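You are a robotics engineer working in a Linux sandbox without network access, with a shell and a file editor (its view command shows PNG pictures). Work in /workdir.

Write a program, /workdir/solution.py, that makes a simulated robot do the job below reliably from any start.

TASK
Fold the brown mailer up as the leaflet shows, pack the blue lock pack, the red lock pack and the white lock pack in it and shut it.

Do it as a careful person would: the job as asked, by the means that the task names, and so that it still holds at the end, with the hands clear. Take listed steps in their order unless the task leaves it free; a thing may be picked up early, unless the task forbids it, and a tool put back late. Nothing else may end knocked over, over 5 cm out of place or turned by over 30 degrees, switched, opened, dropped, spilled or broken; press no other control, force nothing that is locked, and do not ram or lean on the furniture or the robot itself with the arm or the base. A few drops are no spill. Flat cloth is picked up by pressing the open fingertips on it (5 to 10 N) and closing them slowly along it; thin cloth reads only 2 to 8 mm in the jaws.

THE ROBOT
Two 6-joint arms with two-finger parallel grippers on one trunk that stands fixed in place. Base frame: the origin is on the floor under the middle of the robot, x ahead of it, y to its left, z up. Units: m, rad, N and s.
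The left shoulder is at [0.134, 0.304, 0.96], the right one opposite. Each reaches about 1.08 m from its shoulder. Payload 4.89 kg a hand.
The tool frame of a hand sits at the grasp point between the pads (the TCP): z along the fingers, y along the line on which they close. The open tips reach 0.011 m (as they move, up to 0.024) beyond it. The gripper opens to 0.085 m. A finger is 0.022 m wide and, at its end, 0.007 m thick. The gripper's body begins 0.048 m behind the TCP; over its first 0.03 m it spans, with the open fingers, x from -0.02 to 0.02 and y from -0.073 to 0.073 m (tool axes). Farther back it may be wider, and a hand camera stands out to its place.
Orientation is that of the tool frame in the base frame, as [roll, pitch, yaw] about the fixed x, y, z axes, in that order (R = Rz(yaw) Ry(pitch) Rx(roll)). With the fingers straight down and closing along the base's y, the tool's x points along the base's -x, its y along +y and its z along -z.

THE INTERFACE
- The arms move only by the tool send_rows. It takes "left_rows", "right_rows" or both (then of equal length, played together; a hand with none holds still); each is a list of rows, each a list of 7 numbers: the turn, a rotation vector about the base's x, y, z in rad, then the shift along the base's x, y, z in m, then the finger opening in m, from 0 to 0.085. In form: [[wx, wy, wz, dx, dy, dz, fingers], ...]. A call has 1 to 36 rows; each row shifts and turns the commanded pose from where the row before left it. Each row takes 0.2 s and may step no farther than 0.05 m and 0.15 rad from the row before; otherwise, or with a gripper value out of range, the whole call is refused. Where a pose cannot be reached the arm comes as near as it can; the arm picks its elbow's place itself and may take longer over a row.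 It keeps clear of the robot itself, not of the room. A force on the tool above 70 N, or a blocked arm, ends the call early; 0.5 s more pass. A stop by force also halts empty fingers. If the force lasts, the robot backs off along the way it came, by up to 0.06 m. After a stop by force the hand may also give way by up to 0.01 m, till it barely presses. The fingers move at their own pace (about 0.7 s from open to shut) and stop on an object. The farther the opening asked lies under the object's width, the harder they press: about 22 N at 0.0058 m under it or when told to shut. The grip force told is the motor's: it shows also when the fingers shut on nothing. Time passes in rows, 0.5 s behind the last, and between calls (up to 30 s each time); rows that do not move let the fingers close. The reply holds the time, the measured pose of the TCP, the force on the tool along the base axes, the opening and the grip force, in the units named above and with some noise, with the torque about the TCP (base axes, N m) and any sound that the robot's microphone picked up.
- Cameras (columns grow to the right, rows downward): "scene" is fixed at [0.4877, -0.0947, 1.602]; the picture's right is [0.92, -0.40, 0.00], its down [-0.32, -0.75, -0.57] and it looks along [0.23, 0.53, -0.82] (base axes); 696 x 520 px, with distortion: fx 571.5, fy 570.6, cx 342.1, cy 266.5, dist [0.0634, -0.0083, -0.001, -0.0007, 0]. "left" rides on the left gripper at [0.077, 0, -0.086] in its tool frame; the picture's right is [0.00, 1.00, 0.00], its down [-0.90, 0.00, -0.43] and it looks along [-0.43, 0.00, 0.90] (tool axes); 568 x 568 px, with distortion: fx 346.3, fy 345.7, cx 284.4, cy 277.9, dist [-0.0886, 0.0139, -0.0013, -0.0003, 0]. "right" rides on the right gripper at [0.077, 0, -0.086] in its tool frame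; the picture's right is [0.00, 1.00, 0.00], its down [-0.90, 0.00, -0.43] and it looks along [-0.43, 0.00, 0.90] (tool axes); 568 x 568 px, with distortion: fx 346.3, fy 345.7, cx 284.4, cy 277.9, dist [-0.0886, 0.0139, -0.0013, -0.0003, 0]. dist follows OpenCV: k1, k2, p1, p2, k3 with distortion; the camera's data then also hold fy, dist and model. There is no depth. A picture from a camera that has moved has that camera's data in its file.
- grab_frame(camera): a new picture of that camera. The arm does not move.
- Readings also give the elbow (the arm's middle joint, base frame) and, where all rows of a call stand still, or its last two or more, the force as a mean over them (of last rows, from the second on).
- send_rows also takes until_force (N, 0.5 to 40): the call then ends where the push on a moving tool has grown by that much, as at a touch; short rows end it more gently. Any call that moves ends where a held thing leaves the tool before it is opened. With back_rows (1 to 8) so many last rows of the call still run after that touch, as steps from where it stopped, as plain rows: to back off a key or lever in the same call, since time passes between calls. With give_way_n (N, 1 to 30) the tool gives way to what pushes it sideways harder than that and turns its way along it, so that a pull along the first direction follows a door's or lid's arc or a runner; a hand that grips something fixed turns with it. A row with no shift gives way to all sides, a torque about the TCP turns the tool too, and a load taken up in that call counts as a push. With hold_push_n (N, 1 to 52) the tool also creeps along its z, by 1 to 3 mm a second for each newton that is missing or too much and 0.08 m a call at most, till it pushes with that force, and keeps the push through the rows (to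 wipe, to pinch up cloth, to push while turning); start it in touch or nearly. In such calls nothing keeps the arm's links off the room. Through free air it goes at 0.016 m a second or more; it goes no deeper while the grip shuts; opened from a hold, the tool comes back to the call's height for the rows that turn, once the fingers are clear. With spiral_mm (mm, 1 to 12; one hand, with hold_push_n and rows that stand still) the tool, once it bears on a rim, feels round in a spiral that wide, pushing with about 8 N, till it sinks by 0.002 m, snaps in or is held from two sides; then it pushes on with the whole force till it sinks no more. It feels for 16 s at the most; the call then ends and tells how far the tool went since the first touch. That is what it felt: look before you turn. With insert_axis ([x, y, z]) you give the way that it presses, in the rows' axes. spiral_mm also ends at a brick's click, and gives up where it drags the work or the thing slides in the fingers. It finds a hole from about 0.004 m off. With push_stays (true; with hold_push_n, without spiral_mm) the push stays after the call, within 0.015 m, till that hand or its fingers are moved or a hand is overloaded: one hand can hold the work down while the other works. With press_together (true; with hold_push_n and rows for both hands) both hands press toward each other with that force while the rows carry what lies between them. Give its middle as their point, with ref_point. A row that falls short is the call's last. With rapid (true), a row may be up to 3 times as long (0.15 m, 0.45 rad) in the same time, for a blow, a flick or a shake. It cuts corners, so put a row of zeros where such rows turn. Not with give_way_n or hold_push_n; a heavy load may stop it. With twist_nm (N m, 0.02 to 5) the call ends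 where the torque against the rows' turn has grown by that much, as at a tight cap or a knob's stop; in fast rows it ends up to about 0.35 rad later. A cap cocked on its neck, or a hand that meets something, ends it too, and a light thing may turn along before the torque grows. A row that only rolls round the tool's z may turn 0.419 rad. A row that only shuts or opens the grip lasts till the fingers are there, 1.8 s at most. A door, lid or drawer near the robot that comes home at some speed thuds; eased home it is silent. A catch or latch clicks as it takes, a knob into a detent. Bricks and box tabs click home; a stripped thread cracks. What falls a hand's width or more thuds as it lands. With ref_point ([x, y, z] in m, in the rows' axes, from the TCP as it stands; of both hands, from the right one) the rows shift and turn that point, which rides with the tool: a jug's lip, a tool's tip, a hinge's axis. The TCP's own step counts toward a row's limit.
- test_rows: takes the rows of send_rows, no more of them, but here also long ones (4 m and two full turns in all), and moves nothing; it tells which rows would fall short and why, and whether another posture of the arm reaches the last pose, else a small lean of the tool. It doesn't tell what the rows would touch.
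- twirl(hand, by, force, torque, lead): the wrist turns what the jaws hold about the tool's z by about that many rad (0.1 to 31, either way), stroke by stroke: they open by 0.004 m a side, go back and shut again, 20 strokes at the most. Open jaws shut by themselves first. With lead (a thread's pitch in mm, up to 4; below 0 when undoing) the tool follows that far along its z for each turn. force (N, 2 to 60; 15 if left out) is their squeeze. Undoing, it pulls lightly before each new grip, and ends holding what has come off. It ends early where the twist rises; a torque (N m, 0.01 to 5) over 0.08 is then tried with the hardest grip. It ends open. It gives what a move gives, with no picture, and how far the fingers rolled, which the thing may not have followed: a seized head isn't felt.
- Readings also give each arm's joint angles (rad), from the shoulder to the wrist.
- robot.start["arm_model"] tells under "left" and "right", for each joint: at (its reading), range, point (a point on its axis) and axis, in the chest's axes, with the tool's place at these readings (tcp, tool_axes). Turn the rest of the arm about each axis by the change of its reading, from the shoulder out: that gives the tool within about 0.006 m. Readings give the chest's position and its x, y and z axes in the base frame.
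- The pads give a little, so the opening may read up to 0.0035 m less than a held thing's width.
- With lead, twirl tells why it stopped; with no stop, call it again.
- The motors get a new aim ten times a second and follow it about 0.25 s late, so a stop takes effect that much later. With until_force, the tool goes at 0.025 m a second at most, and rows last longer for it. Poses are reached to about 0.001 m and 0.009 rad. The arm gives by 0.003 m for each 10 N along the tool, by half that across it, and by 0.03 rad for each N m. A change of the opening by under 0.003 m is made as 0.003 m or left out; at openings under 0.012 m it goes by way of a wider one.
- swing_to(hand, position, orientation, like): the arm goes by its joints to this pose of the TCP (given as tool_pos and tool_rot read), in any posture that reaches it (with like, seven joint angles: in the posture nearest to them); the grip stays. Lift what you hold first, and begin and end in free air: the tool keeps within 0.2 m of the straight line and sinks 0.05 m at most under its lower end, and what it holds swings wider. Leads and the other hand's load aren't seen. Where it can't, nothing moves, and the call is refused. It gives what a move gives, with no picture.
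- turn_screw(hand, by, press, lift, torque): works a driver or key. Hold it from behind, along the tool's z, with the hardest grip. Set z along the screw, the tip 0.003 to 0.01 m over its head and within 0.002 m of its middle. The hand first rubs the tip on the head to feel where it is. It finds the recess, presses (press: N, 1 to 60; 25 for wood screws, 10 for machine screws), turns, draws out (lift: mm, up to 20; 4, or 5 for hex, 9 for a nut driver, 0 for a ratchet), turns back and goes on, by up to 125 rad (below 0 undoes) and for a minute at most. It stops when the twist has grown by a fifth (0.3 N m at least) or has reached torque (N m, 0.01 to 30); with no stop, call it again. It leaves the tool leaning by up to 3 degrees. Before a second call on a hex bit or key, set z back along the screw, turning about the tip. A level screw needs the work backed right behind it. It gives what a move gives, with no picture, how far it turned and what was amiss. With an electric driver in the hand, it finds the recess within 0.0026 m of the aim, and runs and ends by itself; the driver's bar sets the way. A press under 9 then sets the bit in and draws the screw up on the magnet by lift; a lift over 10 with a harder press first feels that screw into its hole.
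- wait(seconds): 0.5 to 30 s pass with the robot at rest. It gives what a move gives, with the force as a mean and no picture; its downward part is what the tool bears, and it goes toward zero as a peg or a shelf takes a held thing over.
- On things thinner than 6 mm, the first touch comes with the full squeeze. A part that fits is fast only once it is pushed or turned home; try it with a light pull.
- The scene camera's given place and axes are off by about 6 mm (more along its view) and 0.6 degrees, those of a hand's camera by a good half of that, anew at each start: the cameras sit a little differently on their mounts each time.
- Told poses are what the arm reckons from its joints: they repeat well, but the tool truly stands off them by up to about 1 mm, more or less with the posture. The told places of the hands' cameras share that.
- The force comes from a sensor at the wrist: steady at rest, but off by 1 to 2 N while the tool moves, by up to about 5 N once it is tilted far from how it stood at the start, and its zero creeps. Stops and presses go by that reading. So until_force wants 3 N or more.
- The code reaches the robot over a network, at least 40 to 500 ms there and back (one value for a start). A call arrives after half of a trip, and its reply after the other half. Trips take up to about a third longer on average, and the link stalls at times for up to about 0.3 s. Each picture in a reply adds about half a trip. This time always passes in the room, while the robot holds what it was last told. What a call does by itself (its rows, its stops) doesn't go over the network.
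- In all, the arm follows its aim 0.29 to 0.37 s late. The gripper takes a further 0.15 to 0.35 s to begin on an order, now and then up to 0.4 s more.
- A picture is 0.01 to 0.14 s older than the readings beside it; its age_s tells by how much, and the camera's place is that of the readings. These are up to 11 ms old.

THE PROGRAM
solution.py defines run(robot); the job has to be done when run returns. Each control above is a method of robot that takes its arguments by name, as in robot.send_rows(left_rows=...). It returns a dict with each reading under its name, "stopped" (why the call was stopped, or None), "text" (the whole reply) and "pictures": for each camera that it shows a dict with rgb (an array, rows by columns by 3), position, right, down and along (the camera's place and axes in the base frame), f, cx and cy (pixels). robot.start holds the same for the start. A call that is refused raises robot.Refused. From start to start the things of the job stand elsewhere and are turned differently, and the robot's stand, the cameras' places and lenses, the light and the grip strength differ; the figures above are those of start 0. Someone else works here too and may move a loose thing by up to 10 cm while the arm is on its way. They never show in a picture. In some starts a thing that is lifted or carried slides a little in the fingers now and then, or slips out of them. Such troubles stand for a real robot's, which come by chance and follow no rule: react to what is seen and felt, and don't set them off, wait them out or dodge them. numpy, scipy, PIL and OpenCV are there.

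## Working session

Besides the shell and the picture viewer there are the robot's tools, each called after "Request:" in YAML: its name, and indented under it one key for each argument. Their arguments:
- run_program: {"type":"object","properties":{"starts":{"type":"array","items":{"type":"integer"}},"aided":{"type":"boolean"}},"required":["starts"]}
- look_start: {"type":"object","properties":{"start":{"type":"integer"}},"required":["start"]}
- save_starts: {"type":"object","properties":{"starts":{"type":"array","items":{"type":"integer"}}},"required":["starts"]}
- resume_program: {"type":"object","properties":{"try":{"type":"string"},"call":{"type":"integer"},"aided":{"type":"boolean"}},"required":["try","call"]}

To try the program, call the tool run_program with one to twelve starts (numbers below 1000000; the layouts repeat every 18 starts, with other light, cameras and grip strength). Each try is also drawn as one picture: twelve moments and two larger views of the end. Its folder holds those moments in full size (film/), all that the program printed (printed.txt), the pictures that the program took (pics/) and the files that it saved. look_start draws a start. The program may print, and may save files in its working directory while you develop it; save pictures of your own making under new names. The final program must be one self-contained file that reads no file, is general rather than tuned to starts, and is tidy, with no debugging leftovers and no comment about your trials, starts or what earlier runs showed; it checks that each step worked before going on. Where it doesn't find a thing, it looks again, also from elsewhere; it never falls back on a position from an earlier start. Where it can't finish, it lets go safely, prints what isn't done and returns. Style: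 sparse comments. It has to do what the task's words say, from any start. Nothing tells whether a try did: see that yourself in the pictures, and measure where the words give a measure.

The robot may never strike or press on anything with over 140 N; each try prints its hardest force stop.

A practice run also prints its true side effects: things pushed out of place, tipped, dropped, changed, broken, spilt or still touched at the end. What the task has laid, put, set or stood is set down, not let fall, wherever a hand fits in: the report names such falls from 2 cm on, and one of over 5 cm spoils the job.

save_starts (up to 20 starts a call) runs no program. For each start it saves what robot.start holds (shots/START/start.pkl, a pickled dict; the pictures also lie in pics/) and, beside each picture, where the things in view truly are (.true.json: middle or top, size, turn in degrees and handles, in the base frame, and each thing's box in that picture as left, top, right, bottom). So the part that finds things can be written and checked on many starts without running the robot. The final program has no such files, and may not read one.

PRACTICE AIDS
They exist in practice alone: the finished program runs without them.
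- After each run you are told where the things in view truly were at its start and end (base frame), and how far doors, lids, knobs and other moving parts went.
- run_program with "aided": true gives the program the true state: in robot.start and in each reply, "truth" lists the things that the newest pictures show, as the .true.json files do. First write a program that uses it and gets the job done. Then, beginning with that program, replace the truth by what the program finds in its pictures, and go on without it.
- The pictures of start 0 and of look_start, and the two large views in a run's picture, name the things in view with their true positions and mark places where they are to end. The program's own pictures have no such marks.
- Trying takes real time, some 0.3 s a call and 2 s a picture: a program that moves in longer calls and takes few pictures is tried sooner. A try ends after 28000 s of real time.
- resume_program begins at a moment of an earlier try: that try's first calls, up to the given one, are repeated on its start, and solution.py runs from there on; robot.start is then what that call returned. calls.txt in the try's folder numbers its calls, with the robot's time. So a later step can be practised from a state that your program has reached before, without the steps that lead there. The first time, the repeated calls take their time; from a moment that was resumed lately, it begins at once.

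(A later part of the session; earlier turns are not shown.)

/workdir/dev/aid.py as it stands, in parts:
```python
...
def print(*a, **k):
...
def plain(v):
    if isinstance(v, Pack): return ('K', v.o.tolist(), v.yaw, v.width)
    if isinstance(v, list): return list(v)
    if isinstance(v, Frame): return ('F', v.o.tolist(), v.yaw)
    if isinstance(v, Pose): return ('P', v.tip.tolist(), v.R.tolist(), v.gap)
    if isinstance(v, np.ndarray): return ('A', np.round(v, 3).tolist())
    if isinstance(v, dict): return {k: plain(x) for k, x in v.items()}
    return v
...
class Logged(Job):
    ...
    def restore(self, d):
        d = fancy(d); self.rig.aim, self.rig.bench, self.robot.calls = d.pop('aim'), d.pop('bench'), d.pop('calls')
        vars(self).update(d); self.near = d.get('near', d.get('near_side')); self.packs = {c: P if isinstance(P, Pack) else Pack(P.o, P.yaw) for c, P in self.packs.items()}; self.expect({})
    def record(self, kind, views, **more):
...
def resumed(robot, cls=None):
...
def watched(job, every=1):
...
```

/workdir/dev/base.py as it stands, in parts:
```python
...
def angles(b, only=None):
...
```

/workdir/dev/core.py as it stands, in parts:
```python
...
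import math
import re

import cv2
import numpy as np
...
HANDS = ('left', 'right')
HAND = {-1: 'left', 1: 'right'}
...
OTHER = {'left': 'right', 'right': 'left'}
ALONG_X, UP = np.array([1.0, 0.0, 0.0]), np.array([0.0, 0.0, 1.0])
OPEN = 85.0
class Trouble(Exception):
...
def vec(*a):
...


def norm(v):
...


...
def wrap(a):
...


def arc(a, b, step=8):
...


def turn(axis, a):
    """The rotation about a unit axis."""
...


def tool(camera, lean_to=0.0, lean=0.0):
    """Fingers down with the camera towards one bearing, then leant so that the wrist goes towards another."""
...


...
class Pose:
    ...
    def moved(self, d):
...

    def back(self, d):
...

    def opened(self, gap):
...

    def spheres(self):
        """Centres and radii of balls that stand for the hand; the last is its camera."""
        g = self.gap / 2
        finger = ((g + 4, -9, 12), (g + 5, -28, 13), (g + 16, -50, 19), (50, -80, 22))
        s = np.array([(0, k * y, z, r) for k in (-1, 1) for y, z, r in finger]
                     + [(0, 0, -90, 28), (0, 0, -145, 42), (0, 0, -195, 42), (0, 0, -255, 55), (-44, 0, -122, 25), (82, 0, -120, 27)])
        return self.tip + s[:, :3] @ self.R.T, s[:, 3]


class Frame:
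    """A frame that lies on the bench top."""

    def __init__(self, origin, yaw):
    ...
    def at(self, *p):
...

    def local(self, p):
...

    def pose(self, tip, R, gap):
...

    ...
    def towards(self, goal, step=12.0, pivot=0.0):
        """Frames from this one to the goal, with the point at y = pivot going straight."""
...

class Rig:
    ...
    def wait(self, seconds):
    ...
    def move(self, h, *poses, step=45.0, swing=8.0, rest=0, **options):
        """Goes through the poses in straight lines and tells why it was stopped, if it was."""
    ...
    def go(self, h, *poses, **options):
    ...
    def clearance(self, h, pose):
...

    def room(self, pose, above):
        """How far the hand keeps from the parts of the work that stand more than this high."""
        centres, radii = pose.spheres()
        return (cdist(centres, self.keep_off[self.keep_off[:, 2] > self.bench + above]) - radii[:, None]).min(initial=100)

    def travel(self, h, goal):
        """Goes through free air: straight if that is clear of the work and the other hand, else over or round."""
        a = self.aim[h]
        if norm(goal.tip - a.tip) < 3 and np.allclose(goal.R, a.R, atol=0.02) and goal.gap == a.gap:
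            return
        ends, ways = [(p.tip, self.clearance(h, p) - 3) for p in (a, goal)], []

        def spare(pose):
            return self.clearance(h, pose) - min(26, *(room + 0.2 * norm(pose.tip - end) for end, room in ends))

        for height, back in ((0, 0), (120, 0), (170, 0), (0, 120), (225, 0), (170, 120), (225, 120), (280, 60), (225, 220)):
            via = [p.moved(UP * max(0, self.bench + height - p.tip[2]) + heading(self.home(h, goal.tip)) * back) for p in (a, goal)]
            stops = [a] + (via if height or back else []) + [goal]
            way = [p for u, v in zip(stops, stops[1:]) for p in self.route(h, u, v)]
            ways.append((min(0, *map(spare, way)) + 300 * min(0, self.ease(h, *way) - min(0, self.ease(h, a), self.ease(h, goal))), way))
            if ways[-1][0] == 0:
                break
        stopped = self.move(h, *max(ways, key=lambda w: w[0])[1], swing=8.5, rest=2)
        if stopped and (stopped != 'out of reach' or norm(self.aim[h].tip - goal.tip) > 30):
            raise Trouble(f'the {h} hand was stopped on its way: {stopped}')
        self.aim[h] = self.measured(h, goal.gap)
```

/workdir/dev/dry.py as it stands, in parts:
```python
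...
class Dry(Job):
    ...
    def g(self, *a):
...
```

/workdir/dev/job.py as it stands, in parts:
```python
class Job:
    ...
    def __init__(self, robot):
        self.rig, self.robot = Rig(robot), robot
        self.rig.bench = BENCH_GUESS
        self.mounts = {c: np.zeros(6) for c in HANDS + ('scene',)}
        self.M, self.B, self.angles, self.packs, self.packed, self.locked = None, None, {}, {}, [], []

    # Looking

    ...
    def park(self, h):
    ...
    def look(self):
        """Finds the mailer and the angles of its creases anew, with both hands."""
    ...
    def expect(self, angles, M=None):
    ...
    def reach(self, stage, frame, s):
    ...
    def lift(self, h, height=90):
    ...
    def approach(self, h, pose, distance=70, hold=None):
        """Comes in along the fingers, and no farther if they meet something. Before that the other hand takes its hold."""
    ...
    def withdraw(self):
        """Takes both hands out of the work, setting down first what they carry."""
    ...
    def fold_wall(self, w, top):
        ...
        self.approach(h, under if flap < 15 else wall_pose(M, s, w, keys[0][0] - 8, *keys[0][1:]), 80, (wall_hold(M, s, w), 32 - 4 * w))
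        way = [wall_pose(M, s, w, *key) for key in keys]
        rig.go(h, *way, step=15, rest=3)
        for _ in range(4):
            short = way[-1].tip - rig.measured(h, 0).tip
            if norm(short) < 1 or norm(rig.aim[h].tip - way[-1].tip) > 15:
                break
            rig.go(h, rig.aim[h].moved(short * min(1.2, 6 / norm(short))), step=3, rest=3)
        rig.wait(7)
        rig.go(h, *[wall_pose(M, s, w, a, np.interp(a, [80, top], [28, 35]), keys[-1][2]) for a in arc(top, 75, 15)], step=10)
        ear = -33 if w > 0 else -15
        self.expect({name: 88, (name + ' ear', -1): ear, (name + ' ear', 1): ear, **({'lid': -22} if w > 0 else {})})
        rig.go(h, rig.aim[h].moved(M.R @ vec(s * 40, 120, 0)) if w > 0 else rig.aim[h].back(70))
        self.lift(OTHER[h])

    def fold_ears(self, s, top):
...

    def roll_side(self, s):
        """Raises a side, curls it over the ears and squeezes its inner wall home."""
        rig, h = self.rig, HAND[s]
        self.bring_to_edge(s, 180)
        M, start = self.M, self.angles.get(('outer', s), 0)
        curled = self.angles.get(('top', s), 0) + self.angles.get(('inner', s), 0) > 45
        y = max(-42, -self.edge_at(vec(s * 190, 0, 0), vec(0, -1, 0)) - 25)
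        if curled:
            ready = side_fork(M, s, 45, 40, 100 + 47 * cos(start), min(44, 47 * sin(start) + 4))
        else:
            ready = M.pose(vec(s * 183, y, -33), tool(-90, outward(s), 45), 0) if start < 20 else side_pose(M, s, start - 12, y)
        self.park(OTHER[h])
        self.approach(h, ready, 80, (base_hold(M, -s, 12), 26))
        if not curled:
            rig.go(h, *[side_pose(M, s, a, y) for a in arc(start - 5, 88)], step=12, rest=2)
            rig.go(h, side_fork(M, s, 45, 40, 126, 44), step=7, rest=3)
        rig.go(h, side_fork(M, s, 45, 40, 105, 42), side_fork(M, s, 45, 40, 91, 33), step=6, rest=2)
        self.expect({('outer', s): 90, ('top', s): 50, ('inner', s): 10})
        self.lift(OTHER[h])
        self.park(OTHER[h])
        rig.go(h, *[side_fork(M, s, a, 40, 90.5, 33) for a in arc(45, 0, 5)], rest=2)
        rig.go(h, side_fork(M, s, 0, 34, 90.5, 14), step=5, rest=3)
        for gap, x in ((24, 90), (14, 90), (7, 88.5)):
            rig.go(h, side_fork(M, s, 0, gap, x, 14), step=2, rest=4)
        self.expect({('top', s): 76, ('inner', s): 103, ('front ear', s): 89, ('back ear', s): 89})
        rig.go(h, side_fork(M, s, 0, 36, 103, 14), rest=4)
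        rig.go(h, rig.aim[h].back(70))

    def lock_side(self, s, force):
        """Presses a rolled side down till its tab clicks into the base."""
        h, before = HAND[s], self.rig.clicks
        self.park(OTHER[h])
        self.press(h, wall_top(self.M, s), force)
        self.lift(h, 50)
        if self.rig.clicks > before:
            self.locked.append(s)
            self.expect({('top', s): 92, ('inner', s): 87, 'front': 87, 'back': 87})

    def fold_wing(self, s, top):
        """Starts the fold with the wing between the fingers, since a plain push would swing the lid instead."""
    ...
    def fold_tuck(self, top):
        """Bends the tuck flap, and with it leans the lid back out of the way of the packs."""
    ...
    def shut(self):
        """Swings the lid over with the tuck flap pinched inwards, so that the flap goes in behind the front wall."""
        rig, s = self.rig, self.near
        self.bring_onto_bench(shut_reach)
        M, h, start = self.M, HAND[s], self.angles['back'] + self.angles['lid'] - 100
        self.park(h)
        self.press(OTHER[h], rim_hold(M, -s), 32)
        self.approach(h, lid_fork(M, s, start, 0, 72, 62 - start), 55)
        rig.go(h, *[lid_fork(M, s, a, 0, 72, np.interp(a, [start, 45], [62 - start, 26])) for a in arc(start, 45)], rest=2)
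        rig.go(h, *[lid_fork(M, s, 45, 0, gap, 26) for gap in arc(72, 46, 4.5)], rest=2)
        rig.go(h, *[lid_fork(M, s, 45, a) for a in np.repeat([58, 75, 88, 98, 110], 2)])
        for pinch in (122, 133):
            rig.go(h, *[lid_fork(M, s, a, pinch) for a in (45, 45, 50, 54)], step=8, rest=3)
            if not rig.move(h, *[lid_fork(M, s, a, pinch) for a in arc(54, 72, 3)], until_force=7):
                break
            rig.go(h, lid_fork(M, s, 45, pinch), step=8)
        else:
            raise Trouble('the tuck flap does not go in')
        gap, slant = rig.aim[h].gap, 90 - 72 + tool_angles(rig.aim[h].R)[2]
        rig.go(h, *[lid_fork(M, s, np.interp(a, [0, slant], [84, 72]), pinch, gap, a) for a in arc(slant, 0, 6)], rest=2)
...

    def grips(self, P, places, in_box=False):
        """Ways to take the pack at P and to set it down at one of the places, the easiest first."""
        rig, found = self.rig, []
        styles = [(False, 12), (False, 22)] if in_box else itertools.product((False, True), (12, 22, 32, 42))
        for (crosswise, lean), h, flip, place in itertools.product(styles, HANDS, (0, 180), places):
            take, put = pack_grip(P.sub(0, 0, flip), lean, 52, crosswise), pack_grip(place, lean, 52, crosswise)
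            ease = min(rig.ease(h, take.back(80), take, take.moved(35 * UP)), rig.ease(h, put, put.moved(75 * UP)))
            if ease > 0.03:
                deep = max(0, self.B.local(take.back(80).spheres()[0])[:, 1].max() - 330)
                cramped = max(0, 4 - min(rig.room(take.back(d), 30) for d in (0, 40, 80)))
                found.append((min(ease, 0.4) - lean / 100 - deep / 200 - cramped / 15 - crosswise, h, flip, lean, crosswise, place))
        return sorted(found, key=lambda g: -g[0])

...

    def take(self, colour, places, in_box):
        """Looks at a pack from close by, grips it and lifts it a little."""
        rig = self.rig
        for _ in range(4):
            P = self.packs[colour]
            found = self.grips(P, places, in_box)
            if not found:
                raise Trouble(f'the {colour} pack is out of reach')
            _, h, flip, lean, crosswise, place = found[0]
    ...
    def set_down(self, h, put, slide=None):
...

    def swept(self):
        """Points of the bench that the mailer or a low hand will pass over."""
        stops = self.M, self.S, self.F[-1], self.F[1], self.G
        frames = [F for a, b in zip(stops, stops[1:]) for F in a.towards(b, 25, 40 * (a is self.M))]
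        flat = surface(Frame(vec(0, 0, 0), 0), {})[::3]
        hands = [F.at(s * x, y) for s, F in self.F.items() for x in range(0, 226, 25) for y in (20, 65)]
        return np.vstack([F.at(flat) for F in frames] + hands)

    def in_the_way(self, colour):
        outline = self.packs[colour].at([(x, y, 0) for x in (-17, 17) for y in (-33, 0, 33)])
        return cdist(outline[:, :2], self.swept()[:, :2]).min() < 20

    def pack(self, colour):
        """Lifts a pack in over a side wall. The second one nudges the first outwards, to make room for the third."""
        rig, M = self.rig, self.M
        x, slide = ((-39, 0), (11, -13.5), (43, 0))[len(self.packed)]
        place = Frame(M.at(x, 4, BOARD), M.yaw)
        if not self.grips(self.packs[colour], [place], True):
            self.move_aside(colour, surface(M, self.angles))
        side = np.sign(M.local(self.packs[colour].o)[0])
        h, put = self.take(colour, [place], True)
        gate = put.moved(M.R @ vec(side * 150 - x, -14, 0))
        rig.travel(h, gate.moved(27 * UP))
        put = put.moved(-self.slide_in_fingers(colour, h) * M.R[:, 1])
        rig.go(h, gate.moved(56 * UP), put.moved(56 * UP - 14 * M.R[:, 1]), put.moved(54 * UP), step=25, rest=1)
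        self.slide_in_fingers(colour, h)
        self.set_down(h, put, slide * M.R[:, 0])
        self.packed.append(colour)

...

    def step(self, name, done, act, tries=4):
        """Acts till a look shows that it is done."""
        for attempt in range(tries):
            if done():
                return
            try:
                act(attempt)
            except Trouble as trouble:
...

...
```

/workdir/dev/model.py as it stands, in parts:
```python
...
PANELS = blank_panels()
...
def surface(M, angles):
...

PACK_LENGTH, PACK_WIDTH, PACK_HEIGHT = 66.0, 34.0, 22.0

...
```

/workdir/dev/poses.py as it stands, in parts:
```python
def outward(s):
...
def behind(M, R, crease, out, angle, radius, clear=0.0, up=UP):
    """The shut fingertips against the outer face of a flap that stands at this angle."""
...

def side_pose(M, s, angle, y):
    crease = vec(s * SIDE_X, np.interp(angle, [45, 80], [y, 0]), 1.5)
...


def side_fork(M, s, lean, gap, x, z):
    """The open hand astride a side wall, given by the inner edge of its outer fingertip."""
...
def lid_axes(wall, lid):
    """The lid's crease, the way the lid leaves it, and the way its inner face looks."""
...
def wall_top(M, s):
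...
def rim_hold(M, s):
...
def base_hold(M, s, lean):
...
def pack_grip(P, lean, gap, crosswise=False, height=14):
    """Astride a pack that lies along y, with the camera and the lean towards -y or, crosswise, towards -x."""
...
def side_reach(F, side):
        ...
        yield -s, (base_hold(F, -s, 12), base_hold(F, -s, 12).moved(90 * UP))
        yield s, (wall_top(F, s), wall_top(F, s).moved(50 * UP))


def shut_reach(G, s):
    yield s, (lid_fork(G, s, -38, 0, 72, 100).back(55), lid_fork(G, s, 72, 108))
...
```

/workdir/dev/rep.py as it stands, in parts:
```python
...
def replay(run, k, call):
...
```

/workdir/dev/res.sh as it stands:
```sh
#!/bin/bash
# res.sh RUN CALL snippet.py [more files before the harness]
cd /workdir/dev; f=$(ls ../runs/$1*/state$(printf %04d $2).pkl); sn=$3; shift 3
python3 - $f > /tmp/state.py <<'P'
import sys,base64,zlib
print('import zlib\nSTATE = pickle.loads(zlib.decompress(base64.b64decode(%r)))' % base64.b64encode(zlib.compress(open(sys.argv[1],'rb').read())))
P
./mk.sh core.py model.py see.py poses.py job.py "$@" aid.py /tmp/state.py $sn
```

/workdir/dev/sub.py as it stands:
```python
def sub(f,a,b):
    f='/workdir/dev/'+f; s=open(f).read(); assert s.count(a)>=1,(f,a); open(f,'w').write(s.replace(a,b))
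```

View /tmp/a.png

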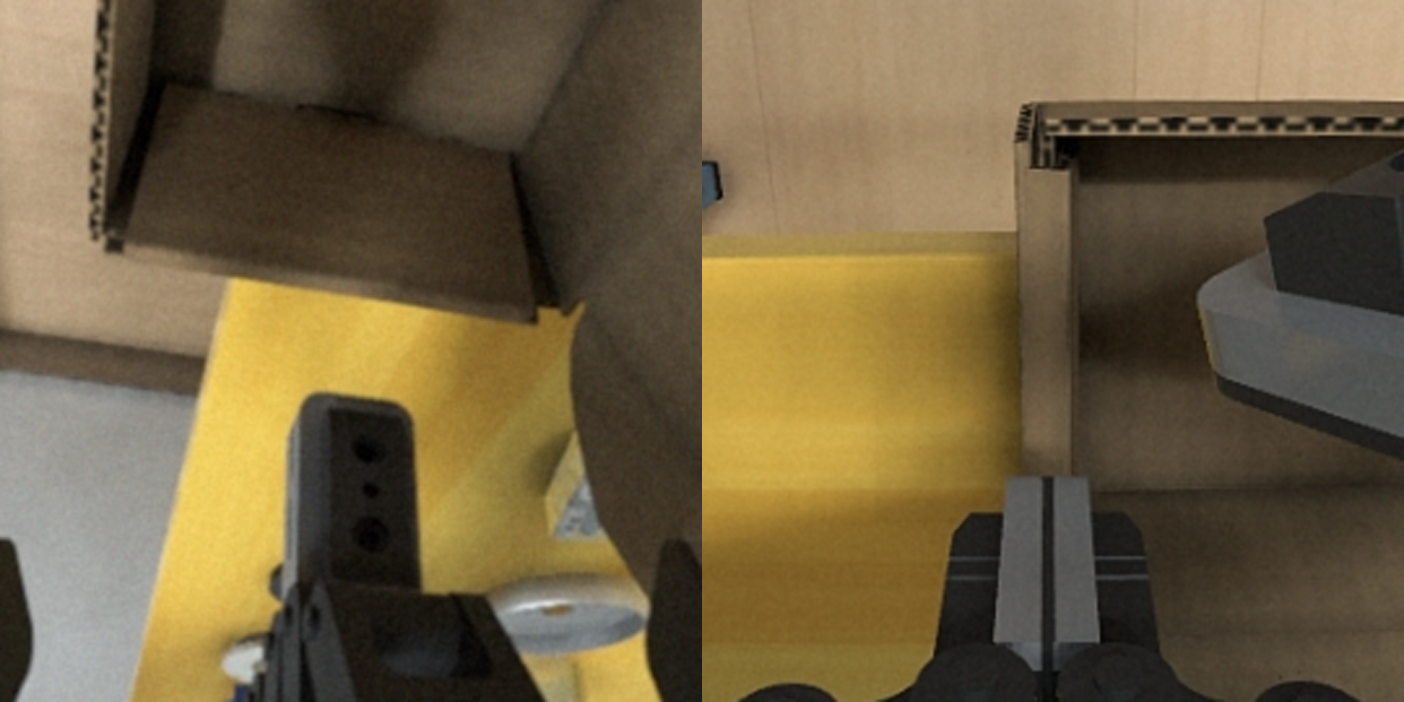

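```bash
cd /workdir/dev; python3 - <<'E'
from sub import sub
sub('poses.py','''def side_pose(''','''def lid_push(M, s, wall, lid, clear=0.0):
    """Behind a wing that is still flat."""
    crease, along, inner = lid_axes(wall, lid)
    return behind(M, turn(UP, -s * 10) @ tool(-90, outward(s), 48), crease + s * 99 * ALONG_X, vec(0, 1, 0), wall + lid, 56, clear)


def side_pose(''')
sub('job.py','''    def roll_side(self, s):''','''    def square_back(self, s):
        """Pushes the back wall upright by its lid; leaning out, it would hold its ears too high for the sides to lock."""
        rig, h, wall, lid = self.rig, HAND[s], self.angles['back'], self.angles['lid']
        self.park(OTHER[h])
        self.approach(h, lid_push(self.M, s, wall, lid, 14), 60, (base_hold(self.M, -s, 18), 22))
        rig.go(h, lid_push(self.M, s, wall, lid), lid_push(self.M, s, 91, min(lid, -18) + 14), step=5, rest=5)
        rig.go(h, lid_push(self.M, s, 88, lid, 12), step=8)
        self.expect({'back': 89})
        rig.go(h, rig.aim[h].back(70))
        self.lift(OTHER[h])

    def roll_side(self, s):''')
E
cat > s4.py <<'E'
WATCH = ('front', 'back', 'lid', ('outer', 1), ('top', 1), ('inner', 1), ('wing', -1))
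def run(robot):
    job = resumed(robot); go = watched(job)
    job.square_back(-1); job.rig.go = go; job.look()
    job.lock_side(1, 24); job.look()
E
./res.sh 038_start39 250 s4.py
```

```text
(no output)
```

Request:
resume_program:
  try: "038_start39"
  call: 250
  aided: true

```text
start 39: the program ran to its end; ended at 635 s after 48 calls; force stops 0; side effects: none; picture: runs/043_start39/film.png
truly, at the start (base frame, m): brown mailer middle [0.685, 0.381, 0.741], turned -106.0 degrees; blue lock pack middle [0.686, 0.636, 0.751], turned 92.0 degrees; brown mailer inside top [0.689, 0.38, 0.743], turned -106.0 degrees; red lock pack middle [0.858, 0.132, 0.751], turned 82.0 degrees; white lock pack middle [0.734, 0.122, 0.751], turned -166.0 degrees; black rotor middle [0.667, -0.035, 0.749], turned -78.0 degrees; brown mailer front wall middle [0.618, 0.4, 0.741], turned to 0.0 degrees (shut 90.0, open 0.0); brown mailer left front ear middle [0.647, 0.5, 0.741], turned to -0.0 degrees (shut 90.0, open 0.0); brown mailer right front ear middle [0.591, 0.299, 0.741], turned to -0.0 degrees (shut 90.0, open 0.0); white baffle ring middle [0.677, -0.17, 0.746], turned -90.0 degrees; brown mailer left outer wall middle [0.715, 0.489, 0.741], turned to -0.0 degrees (shut 90.0, open 0.0); round metal liner middle [0.797, -0.045, 0.748], turned -90.0 degrees; brown mailer right outer wall middle [0.655, 0.273, 0.741], turned to -0.0 degrees (shut 90.0, open 0.0); brown mailer left wall top middle [0.722, 0.514, 0.741], turned to 0.0 degrees (shut 90.0, open 0.0); brown mailer right wall top middle [0.647, 0.247, 0.741], turned to 0.0 degrees (shut 90.0, open 0.0); brown mailer left inner wall middle [0.729, 0.54, 0.741], turned to 0.0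 degrees (shut 90.0, open 0.0)
truly, at the end (base frame, m): brown mailer middle [0.586, 0.345, 0.741], turned -90.0 degrees; blue lock pack middle [0.675, 0.725, 0.751], turned 90.0 degrees; brown mailer inside top [0.59, 0.345, 0.743], turned -90.0 degrees; red lock pack middle [0.858, 0.132, 0.751], turned 82.0 degrees; white lock pack middle [0.734, 0.122, 0.751], turned -166.0 degrees; brown mailer tuck flap middle [0.663, 0.345, 0.894], turned to -1.3 degrees (shut 90.0, open 0.0); brown mailer left lid wing middle [0.644, 0.439, 0.833], turned to 1.4 degrees (shut 90.0, open 0.0); brown mailer right lid wing middle [0.645, 0.252, 0.832], turned to 0.0 degrees (shut 90.0, open 0.0); brown mailer lid middle [0.645, 0.345, 0.832], turned to -16.0 degrees (shut 90.0, open 0.0); brown mailer right inner wall middle [0.586, 0.25, 0.792], turned to 62.6 degrees (shut 90.0, open 0.0); brown mailer right wall top middle [0.586, 0.228, 0.782], turned to 48.1 degrees (shut 90.0, open 0.0); brown mailer right front ear middle [0.558, 0.26, 0.765], turned to 90.4 degrees (shut 90.0, open 0.0); brown mailer left front ear middle [0.557, 0.429, 0.765], turned to 92.2 degrees (shut 90.0, open 0.0); brown mailer right back ear middle [0.613, 0.26, 0.764], turned to 89.0 degrees (shut 90.0, open 0.0); brown mailer left back ear middle [0.612, 0.429, 0.764], turned to 92.2 degrees (shut 90.0, open 0.0); brown mailer right outer wall middle [0.586, 0.242, 0.76], turned to 51.0 degrees (shut 90.0, open 0.0)
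truly, parts that move: brown mailer front wall turns from 90 (shut) to 0 (open) degrees: 0 at the start, 0 to 86.2 on the way, 86.2 at the end; brown mailer left front ear turns from 90 (shut) to 0 (open) degrees: -0 at the start, -0 to 92.2 on the way, 92.2 at the end; brown mailer right front ear turns from 90 (shut) to 0 (open) degrees: -0 at the start, -0 to 92.6 on the way, 90.4 at the end; brown mailer left outer wall turns from 90 (shut) to 0 (open) degrees: -0 at the start, -0 to 0.2 on the way, 0.1 at the end; brown mailer right outer wall turns from 90 (shut) to 0 (open) degrees: -0 at the start, -0 to 89.7 on the way, 51 at the end; brown mailer left wall top turns from 90 (shut) to 0 (open) degrees: 0 at the start, 0 to 0 on the way, -0 at the end; brown mailer right wall top turns from 90 (shut) to 0 (open) degrees: 0 at the start, 0 to 70.1 on the way, 48.1 at the end; brown mailer left inner wall turns from 90 (shut) to 0 (open) degrees: 0 at the start, 0 to 0 on the way, -0 at the end
```

```bash
cd /workdir/runs/043_start39; cut -c1-200 log.txt
```

```text
  r1 fr=86 ba=81 li=-20 Ro=90 Rt=70 Ri=108 M [0. 0.] 0 F [-1.5  0.4 -0.2] err [-0.  1. -0.] gap 36.4
  r1 fr=86 ba=81 li=-20 Ro=90 Rt=70 Ri=108 M [0. 0.] 0 F [ 1.5 -1.6 11.5] err [-0.8  1.1  7.7] gap 37.2
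  r1 fr=86 ba=81 li=-20 Ro=90 Rt=70 Ri=108 M [0. 0.] 0 F [ 3.1 -2.5 22.1] err [-1.3  1.2 13.4] gap 38.4
  l1 fr=86 ba=82 li=-20 Ro=86 Rt=56 Ri=87 M [0. 0.] 0 F [ 1.3 -0.5  1.2] err [ 0.3 -0.3  0.5] gap 0.0
  l2 fr=86 ba=92 li=-8 Lw=7 Ro=85 Rt=55 Ri=87 M [0. 0.] 0 F [0.7 0.6 0.7] err [0.6 0.4 0.2] gap 0.0
  l1 fr=86 ba=92 li=-16 Ro=85 Rt=55 Ri=87 M [0. 0.] 0 F [ 0.9 -0.7  1. ] err [0.4 0.2 0.4] gap 0.0
[283 t=612 r24] roll_side 1: B[36. 12.] 0 off(5,-0,0) tilt=0 li=-16 Rfe=88 Ro=52 Rt=48 Ri=63
[298 t=634 r26] lock_side 1 24: B[36. 12.] 0 off(0,0,0) tilt=0 Rfe=90
```

```bash
cd /workdir/dev; cat > /tmp/t.py <<'E'
exec(open('/workdir/dev/rep.py').read())
job = replay('038', 50, 414)
builtins.print({c:(np.round(job.M.local(P.o)), round(wrap(P.yaw-job.M.yaw))) for c,P in job.packs.items()}, job.B.local(job.M.o))
try: job.pack('blue')
except Trouble as t: builtins.print(t)
E
python3 /tmp/t.py; awk '/travel/||$(NF-1)<40' log.txt | head -50; rm -f log.txt; cd ../runs/038_start50; ls pics | grep png | awk -F_ '$1>440 && $1<490' | tr '\n' ' '; sed -n 414,430p calls.txt | tr '\n' ';'
```

```text
{'blue': (array([-206.,  189.,    0.]), 157), 'red': (array([296., -34.,   0.]), -14), 'white': (array([257., 102.,   0.]), 172)} [20.70518514 73.24263976  0.        ]
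right travel 14 need 78 -10 ease 0.75
     [-118.  151.  153.] [-41. -23.  31.] 25 25 0.92
     [-132.  158.  142.] [-35. -23.  34.] 9 9 0.92
     [-146.  164.  131.] [-29. -23.  38.] 6 6 0.91
     [-160.  170.  120.] [-23. -23.  42.] 9 9 0.88
     [-160.  170.   97.] [-23. -23.  42.] 0 0 0.89
     [-160.  170.   73.] [-23. -23.  42.] -10 -10 0.88
right travel 14 need -41 68 ease 0.05
     [-212.  183.   44.] [-29. -27.  40.] -24 -24 0.64
     [-214.  175.   44.] [-35. -32.  37.] -8 -8 0.64
     [-217.  167.   44.] [-40. -37.  36.] -11 -11 0.63
     [-219.  159.   44.] [-46. -43.  34.] -14 -14 0.62
     [-222.  151.   44.] [-52. -50.  33.] -13 -13 0.6
     [-225.  143.   44.] [-58. -57.  32.] -10 -10 0.58
     [-227.  135.   44.] [-63. -63.  32.] -4 -4 0.55
     [-230.  127.   44.] [-69. -70.  32.] 2 2 0.51
     [-232.  120.   44.] [-75. -77.  33.] 9 9 0.46
     [-235.  112.   44.] [-81. -84.  34.] 18 18 0.41
     [-237.  104.   44.] [-87. -89.  36.] 30 30 0.35
put -5.0 66.0
right travel 14 need 74 21 ease 0.2
     [-221.   68.   88.] [-20. -22.  21.] 34 34 0.64
     [-219.   70.   88.] [-14. -14.  22.] 21 21 0.65
right travel 11 need 29 31 ease 0.57
     [-239.   69.   44.] [-21. -19.  21.] 29 29 0.57
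     [-230.   61.   44.] [-28. -26.  19.] 36 36 0.63
     [-186.   23.   44.] [-62. -64.  18.] 38 38 0.85
     [-177.   15.   44.] [-69. -72.  18.] 35 35 0.89
     [-168.    8.   44.] [-76. -78.  19.] 37 37 0.92
     [-159.   -0.   44.] [-83. -85.  21.] 38 38 0.95
     [-150.   -8.   44.] [-90. -90.  22.] 31 31 0.98
put -5.0 34.0
454_left.png 455_right.png 456_scene.png 459_right.png 461_right.png 462_scene.png 472_right.png 473_scene.png 479_right.png 481_right.png 488_left.png 489_right.png 414 1034.5 s grab_frame;415 1039.0 s send_rows;416 1039.3 s grab_frame;417 1039.7 s grab_frame;418 1041.1 s send_rows;419 1043.7 s send_rows;420 1045.8 s send_rows;421 1047.1 s send_rows;422 1051.3 s send_rows;423 1053.6 s send_rows;424 1055.6 s send_rows;425 1057.9 s send_rows;426 1062.1 s send_rows;427 1062.4 s grab_frame;428 1062.8 s grab_frame;429 1064.8 s send_rows;430 1067.3 s send_rows;
```

```bash
cd /workdir/dev; python3 - <<'E'
from sub import sub
sub('core.py','''    def room(self, pose, above):
        """How far the hand keeps from the parts of the work that stand more than this high."""
        centres, radii = pose.spheres()
        return (cdist(centres, self.keep_off[self.keep_off[:, 2] > self.bench + above]) - radii[:, None]).min(initial=100)

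''','')
sub('core.py','''        return self.tip + s[:, :3] @ self.R.T, s[:, 3]
''','''        return self.tip + s[:, :3] @ self.R.T, s[:, 3]

    def room(self, points):
        centres, radii = self.spheres()
        return (cdist(centres, points) - radii[:, None]).min(initial=100)
''')
sub('core.py','''        stopped = self.move(h, *max(ways, key=lambda w: w[0])[1], swing=8.5, rest=2)
''','''        way = max(ways, key=lambda w: w[0])[1]
        if min(self.clearance(h, p) for p in way) < min(0, *(room for _, room in ends)) - 2:
            raise Trouble(f'the {h} hand has no free way')
        stopped = self.move(h, *way, swing=8.5, rest=2)
''')
sub('model.py','''PACK_LENGTH, PACK_WIDTH, PACK_HEIGHT =''','''OPEN_TRAY = {**dict.fromkeys(PANELS, 90.0), 'lid': -24.0, 'tuck': 55.0}
PACK_LENGTH, PACK_WIDTH, PACK_HEIGHT =''')
s=open('job.py').read()
a=s.index('    def grips('); b=s.index('    def take(')
s=s[:a]+'''    def grips(self, P, places, in_box=False, card=None, room=3):
        """Ways to take the pack at P and to set it down at one of the places, the easiest first."""
        rig, found = self.rig, []
        card = surface(self.M, self.angles) if card is None else card
        card = card[card[:, 2] > rig.bench + 12]
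        styles = [(False, 12), (False, 22)] if in_box else itertools.product((False, True), (12, 22, 32, 42))
        for (crosswise, lean), h, flip, place in itertools.product(styles, HANDS, (0, 180), places):
            take, put = pack_grip(P.sub(0, 0, flip), lean, 52, crosswise), pack_grip(place, lean, 52, crosswise)
            ease = min(rig.ease(h, take.back(80), take, take.moved(35 * UP)), rig.ease(h, put, put.moved(75 * UP)))
            if ease > 0.03 + room / 200:
                poses = [take, take.back(40), take.back(80).opened(OPEN), take.moved(30 * UP)] + ([] if in_box else [put, put.moved(45 * UP).back(50)])
                free = min(pose.room(card) for pose in poses)
                deep = max(0, self.B.local(take.back(80).spheres()[0])[:, 1].max() - 330)
                if free > room:
                    found.append((min(ease, 0.4) - lean / 100 - deep / 200 + min(free, 25) / 100 - crosswise, h, flip, lean, crosswise, place))
        return sorted(found, key=lambda g: -g[0])

    def handy(self, P, room):
        """Whether a pack there can go straight into the finished tray."""
        return bool(self.grips(P, [self.G], True, surface(self.G, OPEN_TRAY), room))

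    def move_aside(self, colour, avoid):
        """Sets a pack on the nearest bare place that is clear of the points to avoid and in easy reach."""
        spots, others = self.spots, [P.o for c, P in self.packs.items() if c != colour]
        spots = spots[(cdist(spots[:, :2], avoid[:, :2]).min(1) > 68) & (cdist(spots, others).min(1) > 95) & (self.B.local(spots)[:, 1] < 310)]
        for spot in spots[np.argsort(np.linalg.norm(spots - self.packs[colour].o, axis=1))][::4]:
            places = [place for place in (Frame(spot, self.B.yaw + a) for a in (0, 45, -45, 90, -90)) if self.handy(place, 22)]
            if self.grips(self.packs[colour], places):
                return self.set_down(*self.take(colour, places, False))
        raise Trouble(f'there is no room for the {colour} pack')

'''+s[b:]
a=s.index('    def swept('); b=s.index('    def pack(')
s=s[:a]+'''    def swept(self):
        """Points of the bench that the mailer or a low hand has yet to pass over."""
        sides = [] if len(self.locked) == 2 else [-1, 1]
        stops = [self.M] + [self.S] * (self.angles.get('front', 0) < 45) + [self.F[s] for s in sides] + [self.G]
        frames = [F for a, b in zip(stops, stops[1:]) for F in a.towards(b, 25, 40 * (b is self.S))]
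        low = surface(Frame(vec(0, 0, 0), 0), self.angles)[::3]
        hands = [self.F[s].at(s * x, y) for s in sides for x in range(0, 226, 25) for y in (20, 65)]
        return np.vstack([F.at(low[low[:, 2] < 45]) for F in frames] + hands)

    def in_the_way(self, colour):
        """Whether a pack should be moved now: it lies in the mailer's way, or the raised lid would cut it off."""
        P = self.packs[colour]
        if self.angles.get('tuck', 0) > 30 or colour in self.packed:
            return False
        outline = P.at([(x, y, 0) for x in (-17, 17) for y in (-33, 0, 33)])
        flat = self.angles.get('back', 0) < 30
        return cdist(outline[:, :2], self.swept()[:, :2]).min() < (20 if flat else 8) or flat and not self.handy(P, 12)

'''+s[b:]
a=s.index('    def step(self')
s=s[:a]+'''    def steps(self):
        """The leaflet's steps: a name, a test that is given some slack once the step has passed, and the k-th attempt."""
        def past(least, *creases):
            return lambda slack: all(self.angles.get(crease, 0) > least - slack for crease in creases)

        def unless_tried(name, times, done):
            return name, lambda slack: done(slack) or self.tries[name] >= times

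        for c in COLOURS:
            yield f'move the {c} pack out of the way', lambda _, c=c: not self.in_the_way(c), lambda _, c=c: self.move_aside(c, self.swept())
        for w, wall in ((1, 'back'), (-1, 'front')):
            yield f'raise the {wall} wall', past(79, wall), lambda k, w=w: self.fold_wall(w, 158 + 2 * k)
        for s in (-1, 1):
            yield f'turn the {HAND[s]} ears in', past(EAR_IN, ('front ear', s), ('back ear', s)), lambda k, s=s: self.fold_ears(s, 162 + 3 * k)
        yield *unless_tried('square the back wall', 2, past(85, 'back')), lambda _: self.square_back(1)
        for s in (1, -1):
            yield f'roll the {HAND[s]} side over', lambda _, s=s: self.rolled(s), lambda _, s=s: self.roll_side(s)
            yield *unless_tried(f'lock the {HAND[s]} side', 3, lambda _, s=s: s in self.locked), lambda k, s=s: self.lock_side(s, 24 + 12 * k)
        yield 'fold the first wing', past(89, ('wing', -self.near)), lambda k: self.fold_wing(-self.near, 163 + 3 * k)
        yield 'fold the tuck flap', past(42, 'tuck'), lambda k: self.fold_tuck(115 + 4 * k)
        yield 'fold the second wing', past(89, ('wing', self.near)), lambda k: self.fold_wing(self.near, 163 + 3 * k)
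        for c in COLOURS:
            yield f'pack the {c} lock pack', lambda _, c=c: c in self.packed, lambda _, c=c: self.pack(c)
        yield 'shut the lid', past(86, 'lid'), lambda _: self.shut()

    def rolled(self, s):
        return self.angles.get(('outer', s), 0) > 78 and sum(self.angles.get((part, s), 0) for part in ('outer', 'top', 'inner')) > 255

    def work(self):
        """Takes the first step that a look shows not to be done, till none is left."""
        steps, passed = list(self.steps()), set()
        while True:
            for name, done, act in steps:
                if not done(18 * (name in passed)):
                    break
                passed.add(name)
            else:
                return
            passed.discard(name)
            if self.tries[name] == 5:
                raise Trouble(f'could not {name}')
            try:
                act(self.tries[name])
            except Trouble as trouble:
                print(f'{name}: {trouble}')
                self.withdraw()
            self.tries[name] += 1
            self.look()


BENCH_GUESS, EAR_IN, COLOURS = 740.0, 80, ('blue', 'red', 'white')
'''
open('job.py','w').write(s)
sub('job.py',"self.packed, self.locked = None, None, {}, {}, [], []\n","self.packed, self.locked = None, None, {}, {}, [], []\n        self.tries = Counter()\n")
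sub('core.py',"import re\n","import re\nfrom collections import Counter\n")
sub('job.py',"rim_hold(M, -s), 32)","rim_hold(M, -s), 30)")
sub('job.py',"for pinch in (122, 133):","for pinch in (122, 129):")
sub('job.py',"        rig.wait(7)\n","        rig.wait(12)\n")
sub('aid.py',"vars(self).update(d);","vars(self).update(d); self.tries = Counter(d.get('tries', {}));")
sub('poses.py',"        yield s, (wall_top(F, s), wall_top(F, s).moved(50 * UP))\n","        yield s, (wall_top(F, s), wall_top(F, s).moved(50 * UP))\n        if s > 0:\n            yield s, (lid_push(F, s, 81, -24, 14).back(60), lid_push(F, s, 81, -24, 14))\n")
E
python3 dry.py 0 1 2 3 4 5 6 7 8 9 10 11 12 13 14 15 16 17 2>&1 | cut -c1-330
```

```text
0 t=836  [-376, -376, -346, -346, -356] 0 -1 -1 [] fold_wall-1:0.77/15/low3 roll_side1:0.54/6/low3 roll_side-1:0.37/6/low3
1 t=945  [-425, -425, -335, -445, -385] 15 -1 1 ['move_asidebl', 'move_asidere'] fold_wall-1:0.27/15/low3 roll_side1:0.22/6/low3 roll_side-1:0.07/6/low3
2 t=864  [-323, -323, -323, -323, -323] 0 -1 -1 ['move_asidewh'] fold_wall-1:0.71/15/low3 roll_side1:0.58/6/low3 roll_side-1:0.52/6/low3 packbl:0.68/116/back19
3 t=864  [-381, -381, -351, -351, -361] 0 -1 -1 ['move_asidebl'] fold_wall-1:0.77/15/low3 roll_side1:0.51/6/low3 roll_side-1:0.33/6/low3
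4 t=843  [-363, -363, -353, -353, -363] 0 -1 -1 [] fold_wall-1:0.75/15/low3 roll_side1:0.49/6/low3 roll_side-1:0.32/6/low3
5 t=904  [-390, -390, -350, -350, -370] 5 -1 -1 ['move_asidebl', 'move_asidere'] fold_wall-1:0.78/15/low3 roll_side1:0.51/6/low3 roll_side-1:0.34/6/low3
6 t=811  [356, 356, 346, 346, 356] 0 1 1 [] fold_wall-1:0.74/15/low3 roll_side1:0.37/6/low3 roll_side-1:0.53/6/low3
7 t=842  [-392, -392, -352, -352, -372] 5 -1 -1 [] fold_wall-1:0.79/15/low3 roll_side1:0.50/6/low3 roll_side-1:0.33/6/low3 packbl:0.55/116/back9
8 t=844  [-365, -365, -355, -355, -365] 0 -1 -1 ['move_asidere'] fold_wall-1:0.76/15/low3 roll_side1:0.48/6/low3 roll_side-1:0.30/6/low3
9 t=865  [-362, -362, -352, -352, -362] 0 -1 -1 ['move_asidewh'] fold_wall-1:0.75/15/low3 roll_side1:0.50/6/low3 roll_side-1:0.33/6/low3
10 t=827  [-336, -336, -336, -336, -336] 0 -1 -1 [] fold_wall-1:0.72/15/low3 roll_side1:0.58/6/low3 roll_side-1:0.44/6/low3 packwh:0.43/98/back-10
11 t=920  [-356, -366, -286, -446, -356] 10 -1 1 ['move_asidebl', 'move_asidere'] fold_wall-1:0.21/15/low3 roll_side1:0.23/6/low3 roll_side-1:0.35/6/low3
12 t=868  [-315, -315, -315, -315, -315] 0 -1 -1 ['move_asidere'] fold_wall-1:0.70/15/low3 roll_side1:0.58/6/low3 roll_side-1:0.56/6/low3
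13 t=914  [-402, -402, -302, -442, -382] 15 -1 1 ['move_asidebl', 'move_asidere'] fold_wall-1:0.17/15/low3 roll_side1:0.22/6/low3 roll_side-1:0.28/6/low3
14 t=954  [-413, -413, -303, -443, -393] 15 -1 1 ['move_asidebl', 'move_asidere'] fold_wall-1:0.15/15/low3 roll_side1:0.22/6/low3 roll_side-1:0.28/6/low3
15 t=837  [-405, -405, -355, -355, -365] 0 -1 -1 [] fold_wall-1:0.80/15/low3 roll_side1:0.48/6/low3 roll_side-1:0.30/6/low3
16 t=868  [356, 356, 346, 346, 356] 0 1 1 ['move_asidewh'] fold_wall-1:0.74/15/low3 roll_side1:0.37/6/low3 roll_side-1:0.53/6/low3
17 t=874  [-409, -299, -359, -359, -369] 5 -1 -1 ['move_asidere'] fold_wall-1:0.69/15/low3 roll_side1:0.46/6/low3 roll_side-1:0.27/6/low3
```

```bash
cd /workdir/dev; python3 - <<'E'
from sub import sub
sub('job.py','''        rig.go(h, side_fork(M, s, 0, 36, 103, 14), rest=4)
        rig.go(h, rig.aim[h].back(70))

    def lock_side(self, s, force):
        """Presses a rolled side down till its tab clicks into the base."""
        h, before = HAND[s], self.rig.clicks
''','''        rig.go(h, side_fork(M, s, 0, 36, 103, 14), rest=4)
        rig.go(h, rig.aim[h].back(70))
        self.lock_side(s, 24)

    def lock_side(self, s, force):
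        """Presses a rolled side down till its tab clicks into the base."""
        h = HAND[s]
''')
sub('job.py',"        if self.rig.clicks > before:\n            self.locked.append(s)\n","        if self.rig.clicks:\n            self.locked.add(s)\n")
sub('job.py',"        M, start = self.M, self.angles.get(('outer', s), 0)\n","        self.locked.discard(s)\n        M, start, rig.clicks = self.M, self.angles.get(('outer', s), 0), 0\n")
sub('job.py',"None, None, {}, {}, [], []","None, None, {}, {}, [], set()")
sub('job.py',"f'lock the {HAND[s]} side', 3, lambda _, s=s: s in self.locked), lambda k, s=s: self.lock_side(s, 24 + 12 * k)","f'lock the {HAND[s]} side', 2, lambda _, s=s: s in self.locked), lambda k, s=s: self.lock_side(s, 34 + 12 * k)")
sub('aid.py',"self.tries = Counter(d.get('tries', {}));","self.tries = Counter(d.get('tries', {})); self.locked = set(self.locked);")
sub('aid.py',"if isinstance(v, list): return list(v)","if isinstance(v, (list, set)): return list(v)")
E
cat > s5.py <<'E'
def run(robot):
    job = resumed(robot)
    try: job.work(); builtins.print('DONE')
    except Trouble as t: builtins.print('FAILED', t, job.label, job.robot.calls)
E
./res.sh 038_start39 250 s5.py
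```

```text
(no output)
```

Request:
resume_program:
  try: "038_start39"
  call: 250
  aided: true

```text
start 39: the program ran to its end; ended at 1040 s after 237 calls; force stops 0; side effects: none; picture: runs/044_start39/film.png
truly, at the start (base frame, m): brown mailer middle [0.685, 0.381, 0.741], turned -106.0 degrees; blue lock pack middle [0.686, 0.636, 0.751], turned 92.0 degrees; brown mailer inside top [0.689, 0.38, 0.743], turned -106.0 degrees; red lock pack middle [0.858, 0.132, 0.751], turned 82.0 degrees; white lock pack middle [0.734, 0.122, 0.751], turned -166.0 degrees; black rotor middle [0.667, -0.035, 0.749], turned -78.0 degrees; brown mailer front wall middle [0.618, 0.4, 0.741], turned to 0.0 degrees (shut 90.0, open 0.0); brown mailer left front ear middle [0.647, 0.5, 0.741], turned to -0.0 degrees (shut 90.0, open 0.0); brown mailer right front ear middle [0.591, 0.299, 0.741], turned to -0.0 degrees (shut 90.0, open 0.0); white baffle ring middle [0.677, -0.17, 0.746], turned -90.0 degrees; brown mailer left outer wall middle [0.715, 0.489, 0.741], turned to -0.0 degrees (shut 90.0, open 0.0); round metal liner middle [0.797, -0.045, 0.748], turned -90.0 degrees; brown mailer right outer wall middle [0.655, 0.273, 0.741], turned to -0.0 degrees (shut 90.0, open 0.0); brown mailer left wall top middle [0.722, 0.514, 0.741], turned to 0.0 degrees (shut 90.0, open 0.0); brown mailer right wall top middle [0.647, 0.247, 0.741], turned to 0.0 degrees (shut 90.0, open 0.0); brown mailer left inner wall middle [0.729, 0.54, 0.741], turned to 0.0 degrees (shut 90.0, open 0.0)
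truly, at the end (base frame, m): brown mailer middle [0.588, 0.345, 0.741], turned -90.0 degrees; blue lock pack middle [0.675, 0.725, 0.751], turned 90.0 degrees; brown mailer inside top [0.592, 0.345, 0.743], turned -90.0 degrees; red lock pack middle [0.858, 0.132, 0.751], turned 82.0 degrees; white lock pack middle [0.734, 0.122, 0.751], turned -166.0 degrees; brown mailer tuck flap middle [0.675, 0.345, 0.891], turned to -1.2 degrees (shut 90.0, open 0.0); brown mailer left lid wing middle [0.653, 0.438, 0.831], turned to -0.0 degrees (shut 90.0, open 0.0); brown mailer right lid wing middle [0.652, 0.251, 0.831], turned to 1.4 degrees (shut 90.0, open 0.0); brown mailer lid middle [0.652, 0.345, 0.831], turned to -17.6 degrees (shut 90.0, open 0.0); brown mailer right inner wall middle [0.587, 0.217, 0.782], turned to 70.1 degrees (shut 90.0, open 0.0); brown mailer left front ear middle [0.56, 0.429, 0.764], turned to 91.9 degrees (shut 90.0, open 0.0); brown mailer right front ear middle [0.56, 0.259, 0.764], turned to 86.4 degrees (shut 90.0, open 0.0); brown mailer left back ear middle [0.616, 0.429, 0.764], turned to 91.9 degrees (shut 90.0, open 0.0); brown mailer right back ear middle [0.615, 0.259, 0.764], turned to 86.2 degrees (shut 90.0, open 0.0); brown mailer front wall middle [0.541, 0.345, 0.765], turned to 88.9 degrees (shut 90.0, open 0.0); brown mailer right wall top middle [0.587, 0.21, 0.759], turned to 26.4 degrees (shut 90.0, open 0.0)
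truly, parts that move: brown mailer front wall turns from 90 (shut) to 0 (open) degrees: 0 at the start, 0 to 89.7 on the way, 88.9 at the end; brown mailer left front ear turns from 90 (shut) to 0 (open) degrees: -0 at the start, -0 to 92.2 on the way, 91.9 at the end; brown mailer right front ear turns from 90 (shut) to 0 (open) degrees: -0 at the start, -0 to 104.4 on the way, 86.4 at the end; brown mailer left outer wall turns from 90 (shut) to 0 (open) degrees: -0 at the start, -0 to 0.7 on the way, 0.3 at the end; brown mailer right outer wall turns from 90 (shut) to 0 (open) degrees: -0 at the start, -0.1 to 89.7 on the way, 19 at the end; brown mailer left wall top turns from 90 (shut) to 0 (open) degrees: 0 at the start, 0 to 0.2 on the way, 0.1 at the end; brown mailer right wall top turns from 90 (shut) to 0 (open) degrees: 0 at the start, -0.3 to 70.1 on the way, 26.4 at the end; brown mailer left inner wall turns from 90 (shut) to 0 (open) degrees: 0 at the start, 0 to 0.3 on the way, 0.2 at the end
FAILED could not roll the right side over roll_side 1 487
```

```bash
cd /workdir/runs/044_start39; grep -v "held \[\|^put" log.txt | cut -c1-200
```

```text
[270 t=602 r24] roll_side 1: B[31. 12.] 0 off(0,0,0) tilt=0 li=-16 Ro=52 Rt=48 Ri=62
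roll the right side over: the right hand found nothing to press on
[306 t=670 r26] roll_side 1: B[-24.  18.] -1 off(-55,6,-1) tilt=0 fr=89 Rfe=93 Rbe=86 Ro=41 Rt=43
[318 t=702 r27] carry: B[30. 11.] 0 off(-0,0,0) tilt=0 
   MAILER MOVED [-14.   4.   0.] 347
[354 t=766 r30] roll_side 1: B[16. 15.] -4 off(-14,4,-4) tilt=0 Rbe=91 Ro=47
[366 t=798 r31] carry: B[30. 11.] 0 off(-0,0,0) tilt=0 
roll the right side over: the right hand found nothing to press on
[403 t=868 r33] roll_side 1: B[-50.  14.] -2 off(-80,3,-2) tilt=0 ba=88 li=-17 Rbe=85
[415 t=901 r34] carry: B[31. 10.] 0 off(1,-1,0) tilt=0 Ro=30
roll the right side over: the right hand found nothing to press on
[451 t=969 r36] roll_side 1: B[24. 13.] 0 off(-7,3,0) tilt=0 Rbe=92 Rt=26 Ri=65
roll the right side over: the right hand found nothing to press on
[487 t=1039 r38] roll_side 1: B[36. 14.] 0 off(12,1,0) tilt=0 Rfe=86 Rbe=86 Ri=70
```

```bash
cd /workdir/dev
python3 - <<'E'
from sub import sub
sub('job.py','''        rig.go(h, side_fork(M, s, 45, 40, 105, 42), side_fork(M, s, 45, 40, 91, 33), step=6, rest=2)
        self.expect({('outer', s): 90, ('top', s): 50, ('inner', s): 10})
''','''        # The upper finger must bear on the inner wall before the other hand lets go.
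        low = np.interp(curl, [45, 100], [33, 13])
        rig.go(h, side_fork(M, s, 45, 40, 105, (42 + low) / 2 + 4), side_fork(M, s, 45, 40, 91, low), step=6, rest=2)
        self.expect({('outer', s): 90, ('top', s): 50, ('inner', s): max(10, curl - 40)})
''')
sub('job.py','''        curled = self.angles.get(('top', s), 0) + self.angles.get(('inner', s), 0) > 45
''','''        curl = self.angles.get(('top', s), 0) + self.angles.get(('inner', s), 0)
        curled = curl > 45
''')
sub('job.py',"side_fork(M, s, a, 40, 90.5, 33) for a in arc(45, 0, 5)","side_fork(M, s, a, 40, 90.5, np.interp(a, [0, 45], [33, low])) for a in arc(45, 0, 5)")
E
cat > s4.py <<'E'
WATCH = ('front', 'back', ('outer', 1), ('top', 1), ('inner', 1))
def run(robot):
    job = resumed(robot)
    job.square_back(1); job.look(); go = watched(job)
    try: job.roll_side(1)
    except Trouble as t: print(t)
    job.rig.go = go; job.look()
E
./res.sh 038_start39 250 s4.py
```

```text
(no output)
```

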